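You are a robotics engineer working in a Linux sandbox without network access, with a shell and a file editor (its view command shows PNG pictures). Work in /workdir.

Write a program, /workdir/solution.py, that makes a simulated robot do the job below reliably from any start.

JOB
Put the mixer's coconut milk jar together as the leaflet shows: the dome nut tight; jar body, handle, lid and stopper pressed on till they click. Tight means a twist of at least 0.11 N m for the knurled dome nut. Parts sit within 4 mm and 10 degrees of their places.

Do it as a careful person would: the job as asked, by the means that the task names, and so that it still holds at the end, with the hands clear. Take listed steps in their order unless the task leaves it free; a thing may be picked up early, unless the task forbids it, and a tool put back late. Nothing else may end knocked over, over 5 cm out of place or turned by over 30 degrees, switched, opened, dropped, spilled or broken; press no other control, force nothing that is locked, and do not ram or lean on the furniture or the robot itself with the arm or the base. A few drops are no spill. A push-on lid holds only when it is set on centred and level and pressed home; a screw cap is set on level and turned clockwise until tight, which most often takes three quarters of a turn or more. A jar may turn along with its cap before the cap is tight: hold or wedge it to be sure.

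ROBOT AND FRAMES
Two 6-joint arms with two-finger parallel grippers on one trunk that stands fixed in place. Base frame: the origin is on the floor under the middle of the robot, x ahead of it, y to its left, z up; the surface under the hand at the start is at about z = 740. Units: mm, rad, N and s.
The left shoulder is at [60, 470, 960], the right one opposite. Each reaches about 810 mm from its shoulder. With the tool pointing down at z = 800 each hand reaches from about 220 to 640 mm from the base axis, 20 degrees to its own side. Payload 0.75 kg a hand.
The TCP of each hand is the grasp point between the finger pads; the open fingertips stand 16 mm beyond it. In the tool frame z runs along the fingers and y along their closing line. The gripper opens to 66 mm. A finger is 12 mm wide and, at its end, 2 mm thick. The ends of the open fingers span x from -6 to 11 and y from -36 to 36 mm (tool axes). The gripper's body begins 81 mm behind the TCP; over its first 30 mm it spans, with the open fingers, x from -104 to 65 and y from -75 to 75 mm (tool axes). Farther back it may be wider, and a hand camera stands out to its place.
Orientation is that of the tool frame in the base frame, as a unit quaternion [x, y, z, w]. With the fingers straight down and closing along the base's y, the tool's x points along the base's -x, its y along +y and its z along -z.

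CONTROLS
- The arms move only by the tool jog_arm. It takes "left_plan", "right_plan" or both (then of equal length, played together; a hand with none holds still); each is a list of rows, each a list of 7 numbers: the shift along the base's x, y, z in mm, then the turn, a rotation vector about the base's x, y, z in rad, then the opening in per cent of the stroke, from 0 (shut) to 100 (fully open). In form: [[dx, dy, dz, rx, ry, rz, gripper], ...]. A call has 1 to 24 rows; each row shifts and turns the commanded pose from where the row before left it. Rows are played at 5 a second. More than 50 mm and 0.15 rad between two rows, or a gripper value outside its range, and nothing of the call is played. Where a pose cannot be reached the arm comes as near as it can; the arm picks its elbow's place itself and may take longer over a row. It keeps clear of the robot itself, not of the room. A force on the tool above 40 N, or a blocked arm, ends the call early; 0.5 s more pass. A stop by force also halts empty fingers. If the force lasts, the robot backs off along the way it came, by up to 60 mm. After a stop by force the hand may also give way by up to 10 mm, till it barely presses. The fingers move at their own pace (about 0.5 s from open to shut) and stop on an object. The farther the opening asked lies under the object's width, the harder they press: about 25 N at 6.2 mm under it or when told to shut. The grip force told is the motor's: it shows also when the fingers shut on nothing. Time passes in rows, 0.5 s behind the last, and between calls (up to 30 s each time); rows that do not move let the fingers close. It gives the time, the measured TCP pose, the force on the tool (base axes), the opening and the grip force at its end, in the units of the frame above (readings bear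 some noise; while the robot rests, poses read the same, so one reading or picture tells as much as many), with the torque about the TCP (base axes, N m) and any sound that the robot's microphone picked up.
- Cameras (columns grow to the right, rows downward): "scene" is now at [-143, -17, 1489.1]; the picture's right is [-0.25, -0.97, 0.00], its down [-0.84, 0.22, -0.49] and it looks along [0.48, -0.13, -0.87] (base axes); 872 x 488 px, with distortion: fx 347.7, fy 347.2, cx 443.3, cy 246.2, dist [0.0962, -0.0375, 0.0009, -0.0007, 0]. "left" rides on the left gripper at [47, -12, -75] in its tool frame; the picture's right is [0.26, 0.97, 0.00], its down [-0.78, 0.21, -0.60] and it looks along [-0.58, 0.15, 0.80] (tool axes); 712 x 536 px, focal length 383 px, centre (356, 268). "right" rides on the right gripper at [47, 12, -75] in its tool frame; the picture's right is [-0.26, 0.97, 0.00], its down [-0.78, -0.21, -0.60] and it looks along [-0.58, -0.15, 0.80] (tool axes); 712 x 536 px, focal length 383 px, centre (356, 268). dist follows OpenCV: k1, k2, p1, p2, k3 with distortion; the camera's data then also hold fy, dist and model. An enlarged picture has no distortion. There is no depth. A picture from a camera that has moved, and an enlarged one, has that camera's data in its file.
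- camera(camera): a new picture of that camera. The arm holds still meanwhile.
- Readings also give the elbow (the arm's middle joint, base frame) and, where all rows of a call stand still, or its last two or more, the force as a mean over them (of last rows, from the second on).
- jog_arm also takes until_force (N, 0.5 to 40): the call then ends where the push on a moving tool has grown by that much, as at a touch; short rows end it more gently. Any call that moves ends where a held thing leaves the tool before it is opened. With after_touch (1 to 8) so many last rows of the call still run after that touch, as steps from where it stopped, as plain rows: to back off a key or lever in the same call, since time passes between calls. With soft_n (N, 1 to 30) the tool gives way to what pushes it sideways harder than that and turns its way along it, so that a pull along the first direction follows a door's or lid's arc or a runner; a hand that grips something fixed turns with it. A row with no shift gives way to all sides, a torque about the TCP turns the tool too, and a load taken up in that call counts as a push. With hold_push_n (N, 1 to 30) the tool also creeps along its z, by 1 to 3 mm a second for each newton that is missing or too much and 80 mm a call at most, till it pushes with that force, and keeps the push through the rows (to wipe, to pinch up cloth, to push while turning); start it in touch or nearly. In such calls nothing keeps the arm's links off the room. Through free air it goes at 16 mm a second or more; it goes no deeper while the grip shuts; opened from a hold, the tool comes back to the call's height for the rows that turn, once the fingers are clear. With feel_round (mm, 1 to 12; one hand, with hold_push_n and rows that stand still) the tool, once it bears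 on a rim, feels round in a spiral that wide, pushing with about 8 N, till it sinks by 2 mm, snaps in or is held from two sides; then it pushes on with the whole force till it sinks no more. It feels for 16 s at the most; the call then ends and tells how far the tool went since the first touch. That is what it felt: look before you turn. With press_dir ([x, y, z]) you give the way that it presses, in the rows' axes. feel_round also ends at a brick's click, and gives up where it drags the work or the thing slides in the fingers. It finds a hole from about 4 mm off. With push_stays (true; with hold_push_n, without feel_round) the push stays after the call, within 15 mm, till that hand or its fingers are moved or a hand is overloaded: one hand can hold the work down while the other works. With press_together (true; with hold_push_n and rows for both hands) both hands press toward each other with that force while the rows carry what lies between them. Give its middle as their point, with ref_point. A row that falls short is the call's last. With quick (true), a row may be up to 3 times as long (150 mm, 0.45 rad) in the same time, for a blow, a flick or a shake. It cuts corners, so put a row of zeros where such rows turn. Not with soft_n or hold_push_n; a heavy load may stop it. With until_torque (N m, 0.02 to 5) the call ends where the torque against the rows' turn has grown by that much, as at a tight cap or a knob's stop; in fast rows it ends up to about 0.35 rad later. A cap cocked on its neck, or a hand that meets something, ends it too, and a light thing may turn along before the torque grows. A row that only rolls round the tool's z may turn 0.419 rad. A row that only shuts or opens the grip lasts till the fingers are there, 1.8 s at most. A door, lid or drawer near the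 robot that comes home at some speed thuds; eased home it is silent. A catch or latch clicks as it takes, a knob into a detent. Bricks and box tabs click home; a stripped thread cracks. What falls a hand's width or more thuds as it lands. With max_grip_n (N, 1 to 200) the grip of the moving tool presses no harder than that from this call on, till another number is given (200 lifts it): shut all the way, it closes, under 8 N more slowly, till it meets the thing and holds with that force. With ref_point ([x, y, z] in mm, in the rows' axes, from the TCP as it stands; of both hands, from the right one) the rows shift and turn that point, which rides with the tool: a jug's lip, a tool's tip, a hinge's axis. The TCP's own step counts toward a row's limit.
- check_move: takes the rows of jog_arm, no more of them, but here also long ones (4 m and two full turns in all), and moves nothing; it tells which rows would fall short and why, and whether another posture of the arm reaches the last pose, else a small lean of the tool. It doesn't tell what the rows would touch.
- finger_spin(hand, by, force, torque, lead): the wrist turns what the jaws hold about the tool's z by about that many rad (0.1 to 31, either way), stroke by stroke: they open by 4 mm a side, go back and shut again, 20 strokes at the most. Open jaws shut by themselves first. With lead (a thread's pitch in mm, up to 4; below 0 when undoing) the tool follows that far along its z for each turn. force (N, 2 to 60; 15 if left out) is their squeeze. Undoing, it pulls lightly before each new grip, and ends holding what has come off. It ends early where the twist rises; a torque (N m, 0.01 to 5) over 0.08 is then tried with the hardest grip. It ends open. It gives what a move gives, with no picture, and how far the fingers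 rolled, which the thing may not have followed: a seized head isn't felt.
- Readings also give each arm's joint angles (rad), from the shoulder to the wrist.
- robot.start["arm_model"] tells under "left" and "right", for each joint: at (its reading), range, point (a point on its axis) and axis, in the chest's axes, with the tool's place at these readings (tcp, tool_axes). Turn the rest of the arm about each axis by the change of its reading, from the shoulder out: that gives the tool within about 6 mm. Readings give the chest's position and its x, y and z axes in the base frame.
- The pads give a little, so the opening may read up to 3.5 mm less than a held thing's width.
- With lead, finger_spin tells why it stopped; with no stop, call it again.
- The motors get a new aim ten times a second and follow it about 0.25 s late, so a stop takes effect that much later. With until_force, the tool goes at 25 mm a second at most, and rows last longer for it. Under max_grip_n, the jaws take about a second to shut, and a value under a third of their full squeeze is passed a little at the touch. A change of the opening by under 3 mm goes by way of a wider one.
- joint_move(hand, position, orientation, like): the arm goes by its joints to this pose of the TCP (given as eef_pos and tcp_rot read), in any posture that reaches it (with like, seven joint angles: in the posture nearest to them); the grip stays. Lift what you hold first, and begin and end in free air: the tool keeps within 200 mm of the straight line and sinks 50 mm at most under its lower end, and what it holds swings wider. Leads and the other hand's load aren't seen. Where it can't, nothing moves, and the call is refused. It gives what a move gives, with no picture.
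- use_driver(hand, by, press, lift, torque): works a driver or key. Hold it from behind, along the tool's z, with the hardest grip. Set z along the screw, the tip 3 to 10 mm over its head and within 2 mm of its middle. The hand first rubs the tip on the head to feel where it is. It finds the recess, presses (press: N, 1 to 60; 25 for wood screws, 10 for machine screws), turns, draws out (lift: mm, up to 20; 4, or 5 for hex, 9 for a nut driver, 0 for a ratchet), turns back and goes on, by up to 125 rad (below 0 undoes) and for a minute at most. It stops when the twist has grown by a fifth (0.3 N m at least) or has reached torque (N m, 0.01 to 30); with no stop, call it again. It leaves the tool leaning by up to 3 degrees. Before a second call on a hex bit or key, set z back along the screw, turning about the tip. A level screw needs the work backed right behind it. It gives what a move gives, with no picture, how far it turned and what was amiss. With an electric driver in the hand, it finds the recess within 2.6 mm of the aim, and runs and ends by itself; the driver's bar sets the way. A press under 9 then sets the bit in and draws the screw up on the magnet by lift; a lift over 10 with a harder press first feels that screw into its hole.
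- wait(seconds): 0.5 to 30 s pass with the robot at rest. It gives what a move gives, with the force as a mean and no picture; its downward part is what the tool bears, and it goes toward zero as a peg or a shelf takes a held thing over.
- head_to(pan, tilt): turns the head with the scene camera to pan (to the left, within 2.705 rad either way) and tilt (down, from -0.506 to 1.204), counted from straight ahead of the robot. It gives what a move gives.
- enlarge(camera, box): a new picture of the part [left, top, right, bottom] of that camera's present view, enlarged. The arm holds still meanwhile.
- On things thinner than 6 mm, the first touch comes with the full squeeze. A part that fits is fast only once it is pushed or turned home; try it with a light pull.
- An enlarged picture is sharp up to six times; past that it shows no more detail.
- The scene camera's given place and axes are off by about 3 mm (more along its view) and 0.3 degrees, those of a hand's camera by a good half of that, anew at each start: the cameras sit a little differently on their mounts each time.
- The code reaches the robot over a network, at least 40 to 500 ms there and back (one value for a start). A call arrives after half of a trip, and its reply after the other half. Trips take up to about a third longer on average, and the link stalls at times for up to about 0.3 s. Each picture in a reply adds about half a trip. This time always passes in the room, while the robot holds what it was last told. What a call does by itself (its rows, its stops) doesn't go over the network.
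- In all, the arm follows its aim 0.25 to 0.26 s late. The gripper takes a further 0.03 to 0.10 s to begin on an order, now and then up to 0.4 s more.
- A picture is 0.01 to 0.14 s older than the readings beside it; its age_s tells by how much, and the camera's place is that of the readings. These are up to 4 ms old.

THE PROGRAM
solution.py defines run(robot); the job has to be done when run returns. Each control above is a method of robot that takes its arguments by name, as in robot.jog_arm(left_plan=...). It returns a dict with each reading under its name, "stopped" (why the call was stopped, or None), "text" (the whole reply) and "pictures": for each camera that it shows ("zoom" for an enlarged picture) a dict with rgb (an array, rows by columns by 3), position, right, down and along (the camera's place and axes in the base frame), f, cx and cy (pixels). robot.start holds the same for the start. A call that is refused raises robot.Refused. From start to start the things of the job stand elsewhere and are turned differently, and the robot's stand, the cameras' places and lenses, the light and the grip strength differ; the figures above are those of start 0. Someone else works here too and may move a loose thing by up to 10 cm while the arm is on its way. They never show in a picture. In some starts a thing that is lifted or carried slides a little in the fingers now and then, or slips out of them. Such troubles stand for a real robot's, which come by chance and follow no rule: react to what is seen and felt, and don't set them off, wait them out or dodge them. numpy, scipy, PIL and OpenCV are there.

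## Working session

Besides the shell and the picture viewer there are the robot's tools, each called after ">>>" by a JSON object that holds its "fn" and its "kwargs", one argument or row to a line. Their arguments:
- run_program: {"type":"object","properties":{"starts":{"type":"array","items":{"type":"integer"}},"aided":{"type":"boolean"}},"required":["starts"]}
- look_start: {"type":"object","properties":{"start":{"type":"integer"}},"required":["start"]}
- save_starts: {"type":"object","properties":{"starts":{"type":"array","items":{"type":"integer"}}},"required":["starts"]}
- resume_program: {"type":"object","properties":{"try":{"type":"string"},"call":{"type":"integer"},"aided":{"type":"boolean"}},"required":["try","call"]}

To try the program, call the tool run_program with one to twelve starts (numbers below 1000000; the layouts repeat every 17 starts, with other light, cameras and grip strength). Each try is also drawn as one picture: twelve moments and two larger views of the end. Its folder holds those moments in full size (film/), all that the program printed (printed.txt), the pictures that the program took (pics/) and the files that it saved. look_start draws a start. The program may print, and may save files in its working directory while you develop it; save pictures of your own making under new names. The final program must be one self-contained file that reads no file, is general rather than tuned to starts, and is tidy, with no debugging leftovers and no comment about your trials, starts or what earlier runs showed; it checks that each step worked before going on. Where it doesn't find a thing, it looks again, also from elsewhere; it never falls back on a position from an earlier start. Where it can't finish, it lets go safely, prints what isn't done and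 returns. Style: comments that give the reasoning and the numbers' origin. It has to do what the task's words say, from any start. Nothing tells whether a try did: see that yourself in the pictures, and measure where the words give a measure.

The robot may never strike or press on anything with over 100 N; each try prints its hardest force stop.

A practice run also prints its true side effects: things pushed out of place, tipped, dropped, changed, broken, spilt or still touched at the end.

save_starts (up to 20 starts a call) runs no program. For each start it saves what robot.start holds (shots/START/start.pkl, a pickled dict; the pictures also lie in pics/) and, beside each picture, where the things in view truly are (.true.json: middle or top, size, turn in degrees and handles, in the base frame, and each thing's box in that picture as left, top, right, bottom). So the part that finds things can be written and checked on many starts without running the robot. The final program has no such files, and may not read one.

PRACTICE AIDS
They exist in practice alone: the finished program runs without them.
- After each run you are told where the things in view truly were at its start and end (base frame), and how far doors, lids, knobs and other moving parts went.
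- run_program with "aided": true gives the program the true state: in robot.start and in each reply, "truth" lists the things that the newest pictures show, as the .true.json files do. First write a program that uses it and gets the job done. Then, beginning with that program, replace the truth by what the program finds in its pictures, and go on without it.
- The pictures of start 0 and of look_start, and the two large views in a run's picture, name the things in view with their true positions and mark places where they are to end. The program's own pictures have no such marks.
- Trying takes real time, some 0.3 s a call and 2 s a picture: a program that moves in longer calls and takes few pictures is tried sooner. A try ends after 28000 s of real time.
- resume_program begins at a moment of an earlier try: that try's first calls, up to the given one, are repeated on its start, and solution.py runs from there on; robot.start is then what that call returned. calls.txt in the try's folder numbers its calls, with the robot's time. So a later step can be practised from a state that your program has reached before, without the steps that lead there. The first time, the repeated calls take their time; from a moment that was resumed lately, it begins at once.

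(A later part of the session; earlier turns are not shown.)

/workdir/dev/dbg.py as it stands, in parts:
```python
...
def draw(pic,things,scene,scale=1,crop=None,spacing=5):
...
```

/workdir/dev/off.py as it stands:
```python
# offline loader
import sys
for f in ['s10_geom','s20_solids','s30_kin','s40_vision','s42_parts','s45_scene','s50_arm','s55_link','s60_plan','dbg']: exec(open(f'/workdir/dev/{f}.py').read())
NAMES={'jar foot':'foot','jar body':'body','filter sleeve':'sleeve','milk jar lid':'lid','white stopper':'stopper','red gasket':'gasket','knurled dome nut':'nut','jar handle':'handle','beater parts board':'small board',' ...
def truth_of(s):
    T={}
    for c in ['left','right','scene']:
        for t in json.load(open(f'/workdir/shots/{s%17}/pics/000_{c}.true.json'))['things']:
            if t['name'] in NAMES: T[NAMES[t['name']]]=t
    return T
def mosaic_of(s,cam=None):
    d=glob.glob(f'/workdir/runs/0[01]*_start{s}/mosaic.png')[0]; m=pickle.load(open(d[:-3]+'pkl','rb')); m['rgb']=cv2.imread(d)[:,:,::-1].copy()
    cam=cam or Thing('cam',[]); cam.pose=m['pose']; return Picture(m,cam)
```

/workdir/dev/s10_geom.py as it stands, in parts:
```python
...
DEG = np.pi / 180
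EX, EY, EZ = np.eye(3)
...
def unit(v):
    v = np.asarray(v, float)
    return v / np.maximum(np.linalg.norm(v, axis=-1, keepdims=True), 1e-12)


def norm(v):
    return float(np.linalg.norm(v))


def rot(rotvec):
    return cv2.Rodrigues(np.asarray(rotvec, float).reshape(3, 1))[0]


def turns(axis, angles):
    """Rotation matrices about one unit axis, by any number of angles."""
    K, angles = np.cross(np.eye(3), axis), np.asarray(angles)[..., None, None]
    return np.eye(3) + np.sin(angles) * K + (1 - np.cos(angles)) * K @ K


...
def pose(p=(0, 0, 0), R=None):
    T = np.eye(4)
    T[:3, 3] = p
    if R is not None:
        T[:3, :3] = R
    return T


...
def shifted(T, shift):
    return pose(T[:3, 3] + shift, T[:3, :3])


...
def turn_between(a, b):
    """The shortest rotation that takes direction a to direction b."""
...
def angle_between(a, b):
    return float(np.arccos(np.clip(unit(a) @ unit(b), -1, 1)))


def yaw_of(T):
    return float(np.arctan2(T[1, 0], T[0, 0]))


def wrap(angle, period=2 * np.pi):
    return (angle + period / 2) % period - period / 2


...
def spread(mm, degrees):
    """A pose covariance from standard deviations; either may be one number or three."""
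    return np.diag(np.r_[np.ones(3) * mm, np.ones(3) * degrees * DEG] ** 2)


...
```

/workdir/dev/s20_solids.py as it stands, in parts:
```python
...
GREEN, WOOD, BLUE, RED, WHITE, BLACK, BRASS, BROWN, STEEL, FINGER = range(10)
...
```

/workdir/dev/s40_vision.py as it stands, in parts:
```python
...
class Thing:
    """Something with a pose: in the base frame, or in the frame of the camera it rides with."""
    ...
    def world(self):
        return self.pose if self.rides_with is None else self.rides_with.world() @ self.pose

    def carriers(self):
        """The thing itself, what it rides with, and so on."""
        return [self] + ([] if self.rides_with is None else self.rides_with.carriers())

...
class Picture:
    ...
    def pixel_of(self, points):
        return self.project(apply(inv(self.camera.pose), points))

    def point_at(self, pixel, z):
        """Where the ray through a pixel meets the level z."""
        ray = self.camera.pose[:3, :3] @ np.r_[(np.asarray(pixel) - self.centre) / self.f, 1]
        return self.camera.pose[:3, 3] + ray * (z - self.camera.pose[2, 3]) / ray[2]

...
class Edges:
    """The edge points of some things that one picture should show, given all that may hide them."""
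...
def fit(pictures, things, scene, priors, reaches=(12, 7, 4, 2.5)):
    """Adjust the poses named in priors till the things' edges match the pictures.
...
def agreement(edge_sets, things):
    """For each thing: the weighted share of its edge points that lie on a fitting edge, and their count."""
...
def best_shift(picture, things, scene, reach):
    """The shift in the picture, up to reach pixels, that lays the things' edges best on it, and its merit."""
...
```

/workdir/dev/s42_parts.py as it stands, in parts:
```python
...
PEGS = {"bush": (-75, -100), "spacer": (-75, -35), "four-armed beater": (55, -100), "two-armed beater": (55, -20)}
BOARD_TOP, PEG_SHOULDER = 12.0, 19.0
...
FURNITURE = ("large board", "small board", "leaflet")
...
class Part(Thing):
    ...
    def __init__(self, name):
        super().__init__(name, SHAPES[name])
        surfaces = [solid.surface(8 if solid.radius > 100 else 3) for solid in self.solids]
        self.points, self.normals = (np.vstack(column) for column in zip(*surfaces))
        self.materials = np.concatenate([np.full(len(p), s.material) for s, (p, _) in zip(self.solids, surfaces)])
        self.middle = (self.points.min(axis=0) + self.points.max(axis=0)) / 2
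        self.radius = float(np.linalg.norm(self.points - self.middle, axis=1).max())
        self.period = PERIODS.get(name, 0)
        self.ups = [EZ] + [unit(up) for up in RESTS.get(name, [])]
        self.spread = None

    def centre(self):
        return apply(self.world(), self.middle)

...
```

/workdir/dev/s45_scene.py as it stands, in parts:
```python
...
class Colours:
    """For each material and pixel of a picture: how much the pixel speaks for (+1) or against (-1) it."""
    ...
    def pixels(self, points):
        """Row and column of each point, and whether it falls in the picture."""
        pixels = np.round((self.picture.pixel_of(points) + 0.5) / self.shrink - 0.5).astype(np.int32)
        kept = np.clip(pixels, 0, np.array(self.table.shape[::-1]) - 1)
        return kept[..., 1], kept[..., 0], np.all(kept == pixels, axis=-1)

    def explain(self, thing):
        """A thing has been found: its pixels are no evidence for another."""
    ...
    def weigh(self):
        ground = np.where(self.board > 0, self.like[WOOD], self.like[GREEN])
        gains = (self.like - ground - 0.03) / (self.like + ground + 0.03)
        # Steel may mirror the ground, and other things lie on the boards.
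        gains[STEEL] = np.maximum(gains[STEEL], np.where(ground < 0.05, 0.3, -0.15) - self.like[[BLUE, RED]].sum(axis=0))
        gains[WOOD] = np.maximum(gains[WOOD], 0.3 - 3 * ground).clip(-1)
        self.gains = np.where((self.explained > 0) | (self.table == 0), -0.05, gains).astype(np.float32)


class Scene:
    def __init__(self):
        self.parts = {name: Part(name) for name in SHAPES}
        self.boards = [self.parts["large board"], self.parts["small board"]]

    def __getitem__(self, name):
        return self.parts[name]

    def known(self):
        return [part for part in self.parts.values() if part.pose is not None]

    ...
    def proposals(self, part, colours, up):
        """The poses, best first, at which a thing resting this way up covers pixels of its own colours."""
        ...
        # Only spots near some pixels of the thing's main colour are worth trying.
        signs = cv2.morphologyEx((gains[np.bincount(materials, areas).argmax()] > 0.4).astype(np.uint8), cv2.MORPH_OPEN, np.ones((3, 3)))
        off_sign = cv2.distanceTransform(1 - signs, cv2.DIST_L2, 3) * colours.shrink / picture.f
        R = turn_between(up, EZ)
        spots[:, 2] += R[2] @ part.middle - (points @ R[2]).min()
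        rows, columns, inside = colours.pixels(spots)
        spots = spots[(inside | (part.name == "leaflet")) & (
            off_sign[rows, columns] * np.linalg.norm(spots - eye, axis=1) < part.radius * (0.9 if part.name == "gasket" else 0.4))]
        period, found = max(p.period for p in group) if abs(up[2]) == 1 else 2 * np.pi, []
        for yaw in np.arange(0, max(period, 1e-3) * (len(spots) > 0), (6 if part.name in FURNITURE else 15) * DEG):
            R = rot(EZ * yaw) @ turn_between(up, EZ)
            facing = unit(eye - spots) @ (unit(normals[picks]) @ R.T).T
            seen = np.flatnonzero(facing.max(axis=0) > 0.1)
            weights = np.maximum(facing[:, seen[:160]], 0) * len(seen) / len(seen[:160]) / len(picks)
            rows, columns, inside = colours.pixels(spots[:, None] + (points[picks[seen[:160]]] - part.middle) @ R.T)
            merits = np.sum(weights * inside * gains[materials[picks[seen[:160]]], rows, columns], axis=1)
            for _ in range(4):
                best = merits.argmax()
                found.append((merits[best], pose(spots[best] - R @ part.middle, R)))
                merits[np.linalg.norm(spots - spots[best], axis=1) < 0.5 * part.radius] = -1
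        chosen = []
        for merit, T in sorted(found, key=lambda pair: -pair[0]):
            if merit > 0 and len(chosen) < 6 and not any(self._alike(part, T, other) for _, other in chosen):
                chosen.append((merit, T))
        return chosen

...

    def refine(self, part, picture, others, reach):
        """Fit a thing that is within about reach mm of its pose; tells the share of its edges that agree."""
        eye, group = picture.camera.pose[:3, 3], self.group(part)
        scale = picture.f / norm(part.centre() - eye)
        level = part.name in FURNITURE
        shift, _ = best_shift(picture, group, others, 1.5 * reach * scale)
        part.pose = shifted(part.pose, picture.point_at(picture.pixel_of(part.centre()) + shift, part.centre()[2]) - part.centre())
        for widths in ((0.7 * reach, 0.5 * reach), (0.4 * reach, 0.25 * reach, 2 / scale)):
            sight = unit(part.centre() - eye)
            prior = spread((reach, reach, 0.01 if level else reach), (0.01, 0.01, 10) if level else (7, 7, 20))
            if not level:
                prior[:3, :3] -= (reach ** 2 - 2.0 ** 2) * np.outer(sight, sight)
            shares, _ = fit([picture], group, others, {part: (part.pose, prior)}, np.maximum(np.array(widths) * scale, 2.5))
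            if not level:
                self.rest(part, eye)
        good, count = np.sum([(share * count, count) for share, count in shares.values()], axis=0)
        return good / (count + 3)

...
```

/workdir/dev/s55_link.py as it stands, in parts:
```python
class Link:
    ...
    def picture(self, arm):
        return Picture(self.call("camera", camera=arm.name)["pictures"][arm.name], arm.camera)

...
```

View /workdir/pics/m.png

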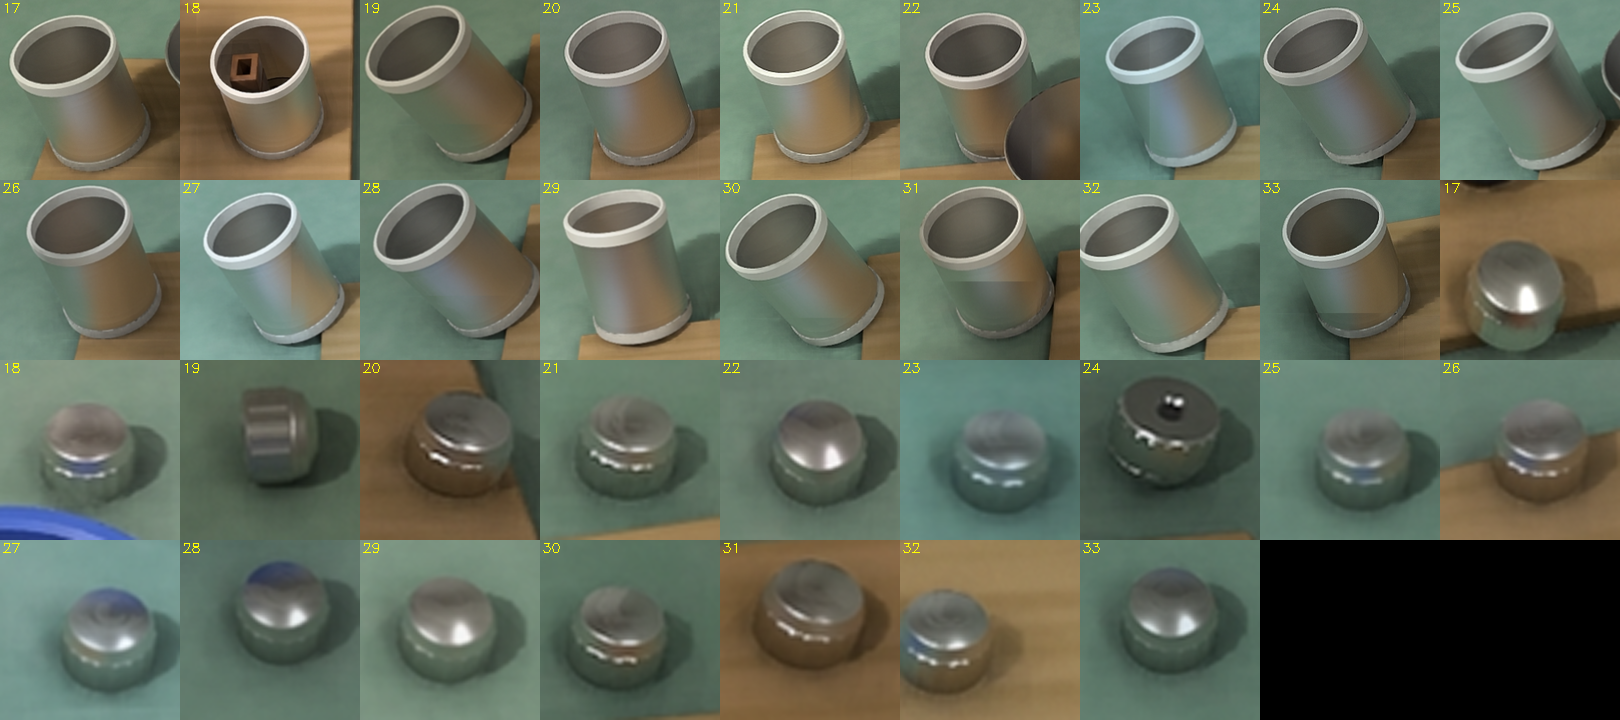

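View /workdir/pics/h.png

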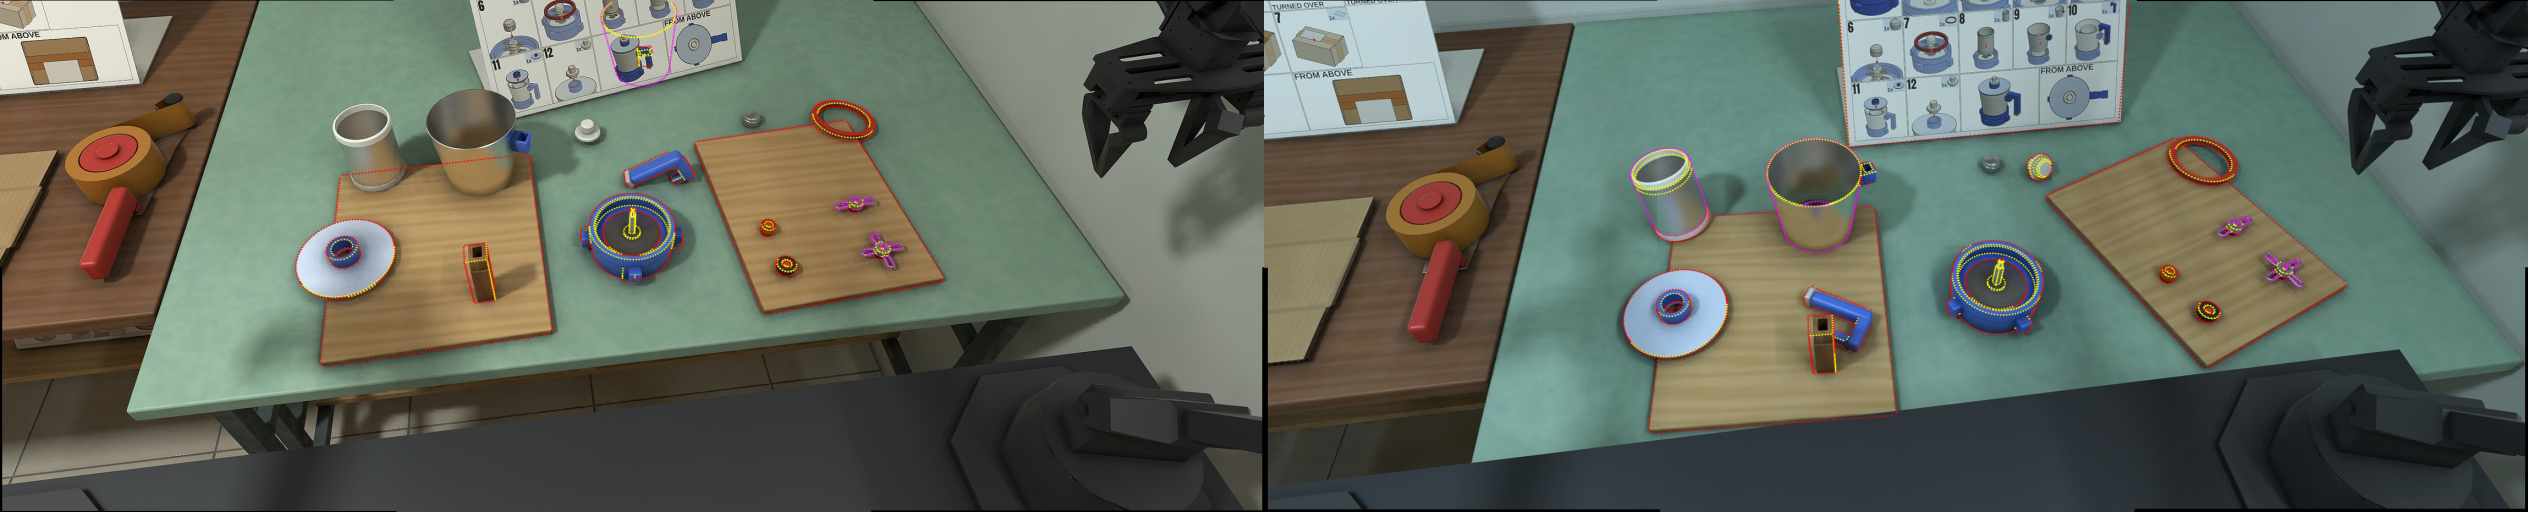

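```bash
cd /workdir/dev && python3 - <<'E'
s=open('s45_scene.py').read()
s=s.replace("""        self.gains = np.where((self.explained > 0) | (self.table == 0), -0.05, gains).astype(np.float32)
""","""        self.gains = np.where((self.explained > 0) | (self.table == 0), -0.05, gains).astype(np.float32)
        self.clutter = (self.like[[GREEN, WOOD]].max(axis=0) < 0.05) & (self.explained == 0)
""")
s=s.replace("""        period, found = max(p.period for p in group) if abs(up[2]) == 1 else 2 * np.pi, []
""","""        period, found = max(p.period for p in group) if abs(up[2]) == 1 else 2 * np.pi, []
        # A thing must also end where it should: there is ground all round it, or in front of the leaflet.
        sideways, circle = unit(np.cross(spots - eye, EZ)), turns(EZ, np.arange(24) * 15 * DEG)[:, :, 0]
        halo = 1.2 * part.radius * (circle[:, :1] * sideways[:, None] + circle[:, 1:2] * unit(np.cross(spots - eye, sideways))[:, None])
        apron = np.array([(x, y, 0) for x in np.linspace(-200, 200, 12) for y in (-12, -30)]) - part.middle
""")
s=s.replace("""            for _ in range(4):
                best = merits.argmax()""","""            if part not in self.boards:
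                rows, columns, _ = colours.pixels(spots[:, None] + (apron @ R.T if part.name == "leaflet" else halo))
                merits *= (1 - 0.9 * colours.clutter[rows, columns].mean(axis=1)) ** 2
            for _ in range(4):
                best = merits.argmax()""")
i=s.index("    def refine(self")
s=s[:i]+'''    def refine(self, part, picture, others, reach, resting=True):
        """Fit a thing that is within about reach mm of its pose; tells the share of its edges that agree."""
        eye, group = picture.camera.pose[:3, 3], self.group(part)
        scale = picture.f / norm(part.centre() - eye)
        level = part.name in FURNITURE or not resting
        shift, _ = best_shift(picture, group, others, 1.5 * reach * scale)
        part.pose = shifted(part.pose, picture.point_at(picture.pixel_of(part.centre()) + shift, part.centre()[2]) - part.centre())
        for widths in ((0.7 * reach, 0.5 * reach), (0.4 * reach, 0.25 * reach, 2 / scale)):
            sight = unit(part.centre() - eye)
            prior = spread((reach, reach, 0.01 if level else reach), (0.01, 0.01, 10) if level else (7, 7, 20))
            if not level:
                prior[:3, :3] -= (reach ** 2 - 2.0 ** 2) * np.outer(sight, sight)
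            shares, _ = fit([picture], group, others, {part: (part.pose, prior)}, np.maximum(np.array(widths) * scale, 2.5))
            if not level:
                self.rest(part, eye)
        good, count = np.sum([(share * count, count) for share, count in shares.values()], axis=0)
        return good / (count + 3)

    def find_turn(self, part, picture):
        """Lugs and socket are small beside the round rest: try all turns, judged by their edges alone."""
        marks, rest = (Thing(part.name, [solid for solid in part.solids if isinstance(solid, kind)], part.world())
                       for kind in (Hull, Lathe))
        others, results = [other for other in self.known() if other is not part] + [rest], []
        for yaw in np.arange(0, part.period, 3 * DEG):
            marks.pose = part.world() @ pose(R=rot(EZ * yaw))
            share, count = agreement([Edges(picture, [marks], others, 4.0)], [marks])[marks]
            results.append(((share - 0.4) * count, yaw))
        merit, yaw = max(results)
        part.pose = part.pose @ pose(R=rot(EZ * yaw))
        return merit

    def search(self, part, colours):
        """Find a thing anywhere in the picture. Its pose is None if it is not to be seen."""
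        colours.weigh()
        others, lists = self.known(), [self.proposals(part, colours, up) for up in part.ups]
        if part in self.boards:
            lists[0] += [(merit, T @ pose(R=rot(EZ * np.pi))) for merit, T in lists[0][:2]]
        top, results = max([merit for found in lists for merit, _ in found], default=1), []
        for found in lists:
            for merit, part.pose in found if found is lists[0] else found[:2]:
                if merit > 0.4 * top:
                    share = self.refine(part, colours.picture, others, np.clip(part.radius / 6, 4, 16))
                    # From afar, some parts look much the same upside down; upright is likelier.
                    results.append((share + 0.3 * merit / top + 0.15 * (part.pose[2, 2] > -0.9), share, part.pose))
        _, share, T = max(results, key=lambda result: result[0], default=(0, 0, None))
        part.pose = T if share > part.least_share else None
        self.results = results

    def settle(self, part):
        """A thing that lies nearly flat on level ground lies quite flat: that fixes its height and tilt."""
        part.spread = spread((4, 4, 2), (5, 5, 6))
        up = max(part.ups, key=lambda direction: part.pose[2, :3] @ direction)
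        cloud = part.cloud()
        ground = self.ground(cloud[cloud[:, 2] < cloud[:, 2].min() + 4])
        if part.name in FURNITURE:
            part.spread = spread((3, 3, 0.1), (0.05, 0.05, 2))
        elif np.abs(up).max() == 1 and part.pose[2, :3] @ up > np.cos(6 * DEG) and np.ptp(ground) == 0:
            R = turn_between(part.pose[:3, :3] @ up, EZ) @ part.pose[:3, :3]
            part.pose = pose(part.centre() - R @ part.middle, R)
            part.pose[2, 3] += ground[0] - part.cloud()[:, 2].min()
            part.spread = spread((3, 3, 0.2), (0.2, 0.2, 6))

    def on_peg(self, part, picture):
        """Is one of the small parts on its peg? Its pose is set accordingly."""
        board = self["small board"]
        if board.pose is not None:
            part.pose = board.pose @ pose([*PEGS[part.name], PEG_SHOULDER])
            part.spread = spread((2, 2, 0.2), (0.5, 0.5, 6))
            # The peg itself must not pass for the part, so the colour has to fit, too.
            if self.refine(part, picture, self.known(), 2.0, resting=False) > part.least_share:
                return True
        part.pose = None
        return False

    def survey(self, picture):
        """Check all loose things against a picture of the table, and search for those that are not where they were."""
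        colours = Colours(picture)
        loose = [self[name] for name in SEARCH_ORDER if self[name].rides_with is None]
        for part in loose:
            if part.pose is not None:
                before = part.pose
                if self.refine(part, picture, self.known(), 7.0, resting=False) > part.least_share + 0.1:
                    for member in self.group(part):
                        colours.explain(member)
                else:
                    part.pose = None
        for part in (part for part in loose if part.pose is None):
            if part.name not in PEGS or not self.on_peg(part, picture):
                self.search(part, colours)
                if part.pose is None:
                    continue
                self.settle(part)
                if part.name in ("foot", "body"):
                    self.find_turn(part, picture)
            for member in self.group(part):
                colours.explain(member)


'''
s=s.replace("                before = part.pose\n","")
s=s.replace("return [part for part in self.parts.values() if part.pose is not None]","return [part for part in self.parts.values() if all(carrier.pose is not None for carrier in part.carriers())]")
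s=s.replace("class Scene:\n",'''# Large and plain things come first: what they explain cannot mislead the search for the others.
SEARCH_ORDER = ("leaflet", "large board", "small board", "foot", "lid", "gasket", "body", "sleeve", "handle", *PEGS, "stopper", "nut")


class Scene:
''')
open('s45_scene.py','w').write(s)
s=open('s42_parts.py').read()
s=s.replace("        self.spread = None\n","""        self.spread = None
        # With fewer of its edges agreeing than this it is not there. The nut's knurl mirrors the ground.
        self.least_share = 0.25 if name == "nut" else 0.35
""")
open('s42_parts.py','w').write(s)
E
cat > d1.py <<'E'
exec(open('/workdir/dev/off.py').read())
import time
for s in map(int,sys.argv[1:]):
    p=mosaic_of(s); T=truth_of(s); sc=Scene(); out=[]; t00=time.time(); sc.survey(p)
    off=np.median([sc[n].centre()-T[n]['centre'] for n in T if sc[n].pose is not None and n not in FURNITURE],axis=0)*[1,1,0]
    for n in SEARCH_ORDER:
        part=sc[n]
        if part.pose is None: out.append(n+' NONE'); continue
        if n in T and n!='leaflet':
            e=part.centre()-T[n]['centre']-off; tilt=angle_between(part.pose[:3,2],EZ)/DEG; dy=wrap(yaw_of(part.pose)-T[n]['yaw']*DEG,part.period or 1e-6)/DEG
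            if norm(e)>8+5*(n=='body') or abs(tilt-T[n]['tilt'])>5 or (abs(dy)>6 and n!='handle'): out.append('%s e%s tilt %.0f/%d dyaw %.0f'%(n,e.round(),tilt,T[n]['tilt'],dy))
    print(s,'%.0fs'%(time.time()-t00),off.round(),' | '.join(out),flush=True)
    cv2.imwrite(f'/workdir/pics/det{s}.png',draw(p,sc.known(),sc.known())); pickle.dump({n:(q.pose,q.spread) for n,q in sc.parts.items()},open(f'/workdir/dev/sc{s}.pkl','wb'))
E
cat > dall.sh <<'E'
export OMP_NUM_THREADS=1; (python3 d1.py 17 18 19 20 21 22 23 24 25 > o1.txt 2>&1 & python3 d1.py 26 27 28 29 30 31 32 33 > o2.txt 2>&1; wait); cut -c1-250 o1.txt o2.txt
E
bash dall.sh
```

```text
17 23s [-6.  6.  0.] body NONE
18 18s [-0.  1.  0.] 
19 19s [ 4. -3.  0.] 
20 24s [ 2. -3.  0.] leaflet NONE
21 20s [2. 0. 0.] gasket e[-5.  2. -8.] tilt 0/9 dyaw 0 | handle e[-0. -0. -4.] tilt 90/59 dyaw -66 | nut e[ 70. 351.   0.] tilt 0/0 dyaw -0
22 19s [-0. -2.  0.] body NONE | sleeve e[-14.  -3.  12.] tilt 1/0 dyaw -0 | handle e[-12.  -3.   4.] tilt 58/48 dyaw 13
23 24s [-2. -2.  0.] sleeve e[-5. -1.  5.] tilt 4/13 dyaw 0
24 24s [3. 3. 0.] sleeve e[-3.  2. -6.] tilt 0/11 dyaw -0 | nut e[ 2. -2.  2.] tilt 90/180 dyaw -0
25 22s [-2. -3.  0.] body NONE | sleeve e[-5. -1.  5.] tilt 5/14 dyaw 0
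26 20s [ 2. -2.  0.] stopper e[ 1.  1. -1.] tilt 118/5 dyaw 0
27 19s [-4. -5.  0.] sleeve e[ 8.  2. -4.] tilt 84/12 dyaw 0
28 20s [ 6. -5.  0.] sleeve e[ 3.  1. -3.] tilt 85/14 dyaw 0
29 18s [2. 0. 0.] sleeve e[-2. -2.  3.] tilt 4/15 dyaw 0
30 27s [0. 3. 0.] sleeve e[ 3. -0. -3.] tilt 85/13 dyaw 0
31 23s [ 6. -2.  0.] 
32 19s [-1. 12.  0.] sleeve e[-10.  -3.   6.] tilt 1/10 dyaw -0 | handle e[-4. -6.  5.] tilt 60/48 dyaw -19
33 18s [ 4. -1.  0.] 
```

```bash
cd /workdir/dev; ls; wc -l s*.py; cat mk.sh; cat s10_geom.py s20_solids.py
```

```text
base.py
c1.py
c2.py
cal_007_start0.pkl
cal_007_start17.pkl
d1.py
dall.sh
dbg.py
e1.py
e10.py
e11.py
e12.py
e13.py
e14.py
e15.py
e16.py
e17.py
e18.py
e19.py
e2.py
e3.py
e4.py
e5.py
e6.py
e7.py
e8.py
e9.py
g1.py
g2.py
g3.pkl
g3.py
g4.py
gfit_shapes.py
harness.py
k1.py
k2.py
k3.py
k4.py
k5.py
k6.py
k7.py
k8.py
kin0.py
lg.py
mk.sh
o1.txt
o2.txt
off.py
p1.py
p2.py
p3.py
s10_geom.py
s20_solids.py
s30_kin.py
s40_vision.py
s42_parts.py
s45_scene.py
s50_arm.py
s55_link.py
s60_plan.py
s70_work.py
sc17.pkl
sc18.pkl
sc19.pkl
sc20.pkl
sc21.pkl
sc22.pkl
sc23.pkl
sc24.pkl
sc25.pkl
sc26.pkl
sc27.pkl
sc28.pkl
sc29.pkl
sc30.pkl
sc31.pkl
sc32.pkl
sc33.pkl
sfit.py
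top.py
v1.py
x0.py
x1.py
  108 s10_geom.py
  160 s20_solids.py
   74 s30_kin.py
  252 s40_vision.py
   99 s42_parts.py
  237 s45_scene.py
  181 s50_arm.py
   82 s55_link.py
  284 s60_plan.py
  106 s70_work.py
   62 sfit.py
 1645 total
#!/bin/bash
cd /workdir/dev; cat s[0-9][0-9]_*.py harness.py "$@" > ../solution.py; python3 -m py_compile ../solution.py
import cv2
import numpy as np
from scipy.linalg import block_diag
from scipy.spatial import ConvexHull, cKDTree
from scipy.spatial.transform import Rotation

# ---------------------------------------------------------------------------
# Poses are 4 x 4 matrices; lengths are in mm, angles in rad.
# ---------------------------------------------------------------------------
DEG = np.pi / 180
EX, EY, EZ = np.eye(3)
TABLE_Z = 740.0


def unit(v):
    v = np.asarray(v, float)
    return v / np.maximum(np.linalg.norm(v, axis=-1, keepdims=True), 1e-12)


def norm(v):
    return float(np.linalg.norm(v))


def rot(rotvec):
    return cv2.Rodrigues(np.asarray(rotvec, float).reshape(3, 1))[0]


def turns(axis, angles):
    """Rotation matrices about one unit axis, by any number of angles."""
    K, angles = np.cross(np.eye(3), axis), np.asarray(angles)[..., None, None]
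    return np.eye(3) + np.sin(angles) * K + (1 - np.cos(angles)) * K @ K


def rotvec(R):
    return Rotation.from_matrix(R[:3, :3]).as_rotvec()


def pose(p=(0, 0, 0), R=None):
    T = np.eye(4)
    T[:3, 3] = p
    if R is not None:
        T[:3, :3] = R
    return T


def inv(T):
    return pose(-T[:3, :3].T @ T[:3, 3], T[:3, :3].T)


def apply(T, points):
    return np.asarray(points, float) @ T[:3, :3].T + T[:3, 3]


def moved(T, step):
    """T shifted by step[:3] and turned about its own origin by step[3:] (outer axes)."""
    return pose(T[:3, 3] + step[:3], rot(step[3:]) @ T[:3, :3])


def shifted(T, shift):
    return pose(T[:3, 3] + shift, T[:3, :3])


def backed(tool, distance):
    return shifted(tool, -distance * tool[:3, 2])


def step_between(A, B):
    """The step for which moved(A, step) is B."""
    return np.r_[B[:3, 3] - A[:3, 3], rotvec(B[:3, :3] @ A[:3, :3].T)]


def turn_between(a, b):
    """The shortest rotation that takes direction a to direction b."""
    a, b = unit(a), unit(b)
    axis = np.cross(a, b)
    if norm(axis) < 1e-9:
        axis = np.cross(a, EX if abs(a[0]) < 0.9 else EY)
    return rot(unit(axis) * angle_between(a, b))


def angle_between(a, b):
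    return float(np.arccos(np.clip(unit(a) @ unit(b), -1, 1)))


def yaw_of(T):
    return float(np.arctan2(T[1, 0], T[0, 0]))


def wrap(angle, period=2 * np.pi):
    return (angle + period / 2) % period - period / 2


def heading(angle):
    return np.array([np.cos(angle), np.sin(angle), 0.0])


def spread(mm, degrees):
    """A pose covariance from standard deviations; either may be one number or three."""
    return np.diag(np.r_[np.ones(3) * mm, np.ones(3) * degrees * DEG] ** 2)


def lever(offset):
    """Turns a step of one point of a body into the step of the point at offset from it."""
    A = np.eye(6)
    A[:3, 3:] = np.cross(np.eye(3), offset).T
    return A


# ---------------------------------------------------------------------------
# Solids. Every part is modelled from two kinds: turned ones and convex ones.
# Each can tell where a ray meets it and which edges a camera would see.
# ---------------------------------------------------------------------------
GREEN, WOOD, BLUE, RED, WHITE, BLACK, BRASS, BROWN, STEEL, FINGER = range(10)


class Lathe:
    """A solid of revolution about z from its (radius, height) outline, taken anticlockwise."""

    def __init__(self, material, outline, at=(0, 0)):
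        self.material = material
        self.at = np.array([at[0], at[1], 0.0])
        self.a = np.array(outline, float)
        self.b = np.roll(self.a, -1, axis=0)
        along = unit(self.b - self.a)
        self.normal = np.c_[along[:, 1], -along[:, 0]]
        bend = np.sum(self.normal * np.roll(self.normal, 1, axis=0), axis=1)
        self.crease = (self.a[:, 0] > 0) & (bend < 0.999)
        self.sharp = bend < 0.8
        low, high = self.a[:, 1].min(), self.a[:, 1].max()
        self.centre = self.at + [0, 0, (low + high) / 2]
        self.radius = float(np.hypot(self.a[:, 0].max(), (high - low) / 2))

    def hit(self, eye, rays):
        """Distance along each unit ray to the surface; inf where it misses."""
        o = eye - self.at
        dx, dy, dz = (rays[:, k, None] for k in range(3))
        (r0, z0), (r1, z1) = self.a.T, self.b.T
        flat = np.abs(z1 - z0) < 1e-6
        slope = (r1 - r0) / np.where(flat, 1, z1 - z0)
        base = r0 + slope * (o[2] - z0)
        qa = dx * dx + dy * dy - (slope * dz) ** 2
        qb = o[0] * dx + o[1] * dy - base * slope * dz
        qc = o[0] ** 2 + o[1] ** 2 - base ** 2
        with np.errstate(all="ignore"):
            root = np.sqrt(qb * qb - qa * qc)
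            best = np.full(qa.shape, np.inf)
            for t in ((-qb - root) / qa, (-qb + root) / qa):
                z = o[2] + t * dz
                best = np.where(~flat & (t > 0) & ((z - z0) * (z - z1) <= 0), np.minimum(best, t), best)
            t = (z0 - o[2]) / dz
            r = np.hypot(o[0] + t * dx, o[1] + t * dy)
            best = np.where(flat & (t > 0) & ((r - r0) * (r - r1) <= 0), t, best)
        return best.min(axis=1)

    def edges(self, eye, spacing):
        """Points and tangents of the outline and the sharp creases as seen from the eye."""
        o = eye - self.at
        reach, bearing = np.hypot(o[0], o[1]) + 1e-9, np.arctan2(o[1], o[0])
        points, tangents = [], []
        for k in np.flatnonzero(self.crease):
            r, z = self.a[k]
            phi = np.linspace(0, 2 * np.pi, int(np.clip(2 * np.pi * r / spacing, 12, 120)), endpoint=False)
            facing = [n[0] * (reach * np.cos(phi - bearing) - r) + n[1] * (o[2] - z) > 0
                      for n in (self.normal[k - 1], self.normal[k])]
            phi = phi[(facing[0] != facing[1]) | (facing[0] & self.sharp[k])]
            points.append(np.c_[r * np.cos(phi), r * np.sin(phi), np.full(len(phi), z)])
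            tangents.append(np.c_[-np.sin(phi), np.cos(phi), np.zeros(len(phi))])
        for a, b, n in zip(self.a, self.b, self.normal):
            count = min(int(norm(b - a) / spacing), 40)
            if n[0] < 0.1 or count == 0:
                continue
            cosine = (a[0] - n[1] * (o[2] - a[1]) / n[0]) / reach
            if abs(cosine) < 1:
                for phi in bearing + np.arccos(cosine) * np.array([1, -1]):
                    ends = np.outer([a[0], b[0]], heading(phi)) + np.outer([a[1], b[1]], EZ)
                    points.append(ends[0] + np.outer((np.arange(count) + 0.5) / count, ends[1] - ends[0]))
                    tangents.append(np.tile(unit(ends[1] - ends[0]), (count, 1)))
        return np.vstack(points) + self.at, np.vstack(tangents), None

    def surface(self, spacing):
        """Points on the surface, each with its normal scaled by the area it stands for."""
        points, normals = [], []
        for a, b, n in zip(self.a, self.b, self.normal):
            count = int(norm(b - a) / spacing) + 1
            for r, z in a + np.outer(np.arange(count) / count, b - a):
                phi = np.linspace(0, 2 * np.pi, int(2 * np.pi * r / spacing) + 1, endpoint=False)
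                area = 2 * np.pi * (r + (b[0] - a[0]) / count / 2) * norm(b - a) / count / len(phi)
                points.append(np.c_[r * np.cos(phi), r * np.sin(phi), np.full(len(phi), z)])
                normals.append(area * np.c_[n[0] * np.cos(phi), n[0] * np.sin(phi), np.full(len(phi), n[1])])
        return np.vstack(points) + self.at, np.vstack(normals)


class Hull:
    """The convex hull of some points, grown by a rounding radius."""

    def __init__(self, material, corners, rounding=0.0):
        self.material, self.rounding = material, rounding
        self.corners = np.array(corners, float)
        hull = ConvexHull(self.corners)
        self.planes = hull.equations[np.unique(hull.equations.round(5), axis=0, return_index=True)[1]]
        ends, normals = [], []
        for face, (simplex, neighbours) in enumerate(zip(hull.simplices, hull.neighbors)):
            for k, other in enumerate(neighbours):
                pair = hull.equations[[face, other], :3]
                if other > face and pair[0] @ pair[1] < 0.9999:
                    ends.append(self.corners[np.sort(np.delete(simplex, k))])
                    normals.append(pair)
        self.ends, self.normals = np.array(ends), np.array(normals)
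        self.centre = self.corners.mean(axis=0)
        self.radius = float(np.linalg.norm(self.corners - self.centre, axis=1).max() + rounding)

    def hit(self, eye, rays):
        height = self.planes[:, :3] @ eye + self.planes[:, 3] - self.rounding
        rate = rays @ self.planes[:, :3].T
        t = -height / np.where(np.abs(rate) < 1e-12, 1e-12, rate)
        enter = np.where(rate < 0, t, -np.inf).max(axis=1)
        leave = np.where(rate >= 0, t, np.inf).min(axis=1)
        return np.where((enter < leave) & (enter > 0), enter, np.inf)

    def edges(self, eye, spacing):
        """Points, tangents and outward directions (zero at a crease) of the visible edges."""
        facing = np.einsum("ekj,ej->ek", self.normals, eye - self.ends[:, 0]) > self.rounding
        outline = facing[:, 0] != facing[:, 1]
        square = np.sum(self.normals[:, 0] * self.normals[:, 1], axis=1) < 0.5
        crease = facing.all(axis=1) & square & (self.rounding < 1.0)
        points, tangents, outward = [np.zeros((0, 3))], [np.zeros((0, 3))], [np.zeros((0, 3))]
        for k in np.flatnonzero(outline | crease):
            a, b = self.ends[k]
            count = min(int(norm(b - a) / spacing + 0.7), 60)
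            if count:
                out = unit(self.normals[k].sum(axis=0))
                if outline[k]:
                    side = unit(np.cross(b - a, a - eye))
                    out = side * np.sign(side @ out)
                points.append(a + self.rounding * out + np.outer((np.arange(count) + 0.5) / count, b - a))
                tangents.append(np.tile(unit(b - a), (count, 1)))
                outward.append(np.tile(out * outline[k], (count, 1)))
        return np.vstack(points), np.vstack(tangents), np.vstack(outward)

    def surface(self, spacing):
        """As for a turned solid; each face is taken to be a rectangle."""
        points, normals = [], []
        for plane in self.planes:
            face = self.corners[np.abs(self.corners @ plane[:3] + plane[3]) < 1e-3]
            sides = sorted(face - face[0], key=norm)[1:3]
            sizes = [norm(side) + self.rounding for side in sides]
            u, v = np.meshgrid(*[np.linspace(0, 1, int(size / spacing + 1.7)) for size in sizes])
            points.append(face[0] + self.rounding * plane[:3] + np.outer(u, sides[0]) + np.outer(v, sides[1]))
            normals.append(np.tile(plane[:3] * sizes[0] * sizes[1] / u.size, (u.size, 1)))
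        return np.vstack(points), np.vstack(normals)


def box(material, xs, ys, zs, rounding=0.0, yaw=0.0):
    spans = [(low + rounding, high - rounding) for low, high in (xs, ys, zs)]
    corners = np.array([[x, y, z] for x in spans[0] for y in spans[1] for z in spans[2]])
    return Hull(material, corners @ rot(EZ * yaw).T, rounding)


def wire(material, a, b, radius):
    """A level rod from a to b."""
    side = np.cross(unit(np.subtract(b, a)), EZ)
    return Hull(material, [end + 0.01 * (i * side + j * EZ) for end in (a, b) for i in (-1, 1) for j in (-1, 1)], radius)


def ring(material, inner, outer, low, high, at=(0, 0)):
    return Lathe(material, [(inner, low), (outer, low), (outer, high), (inner, high)], at)
```

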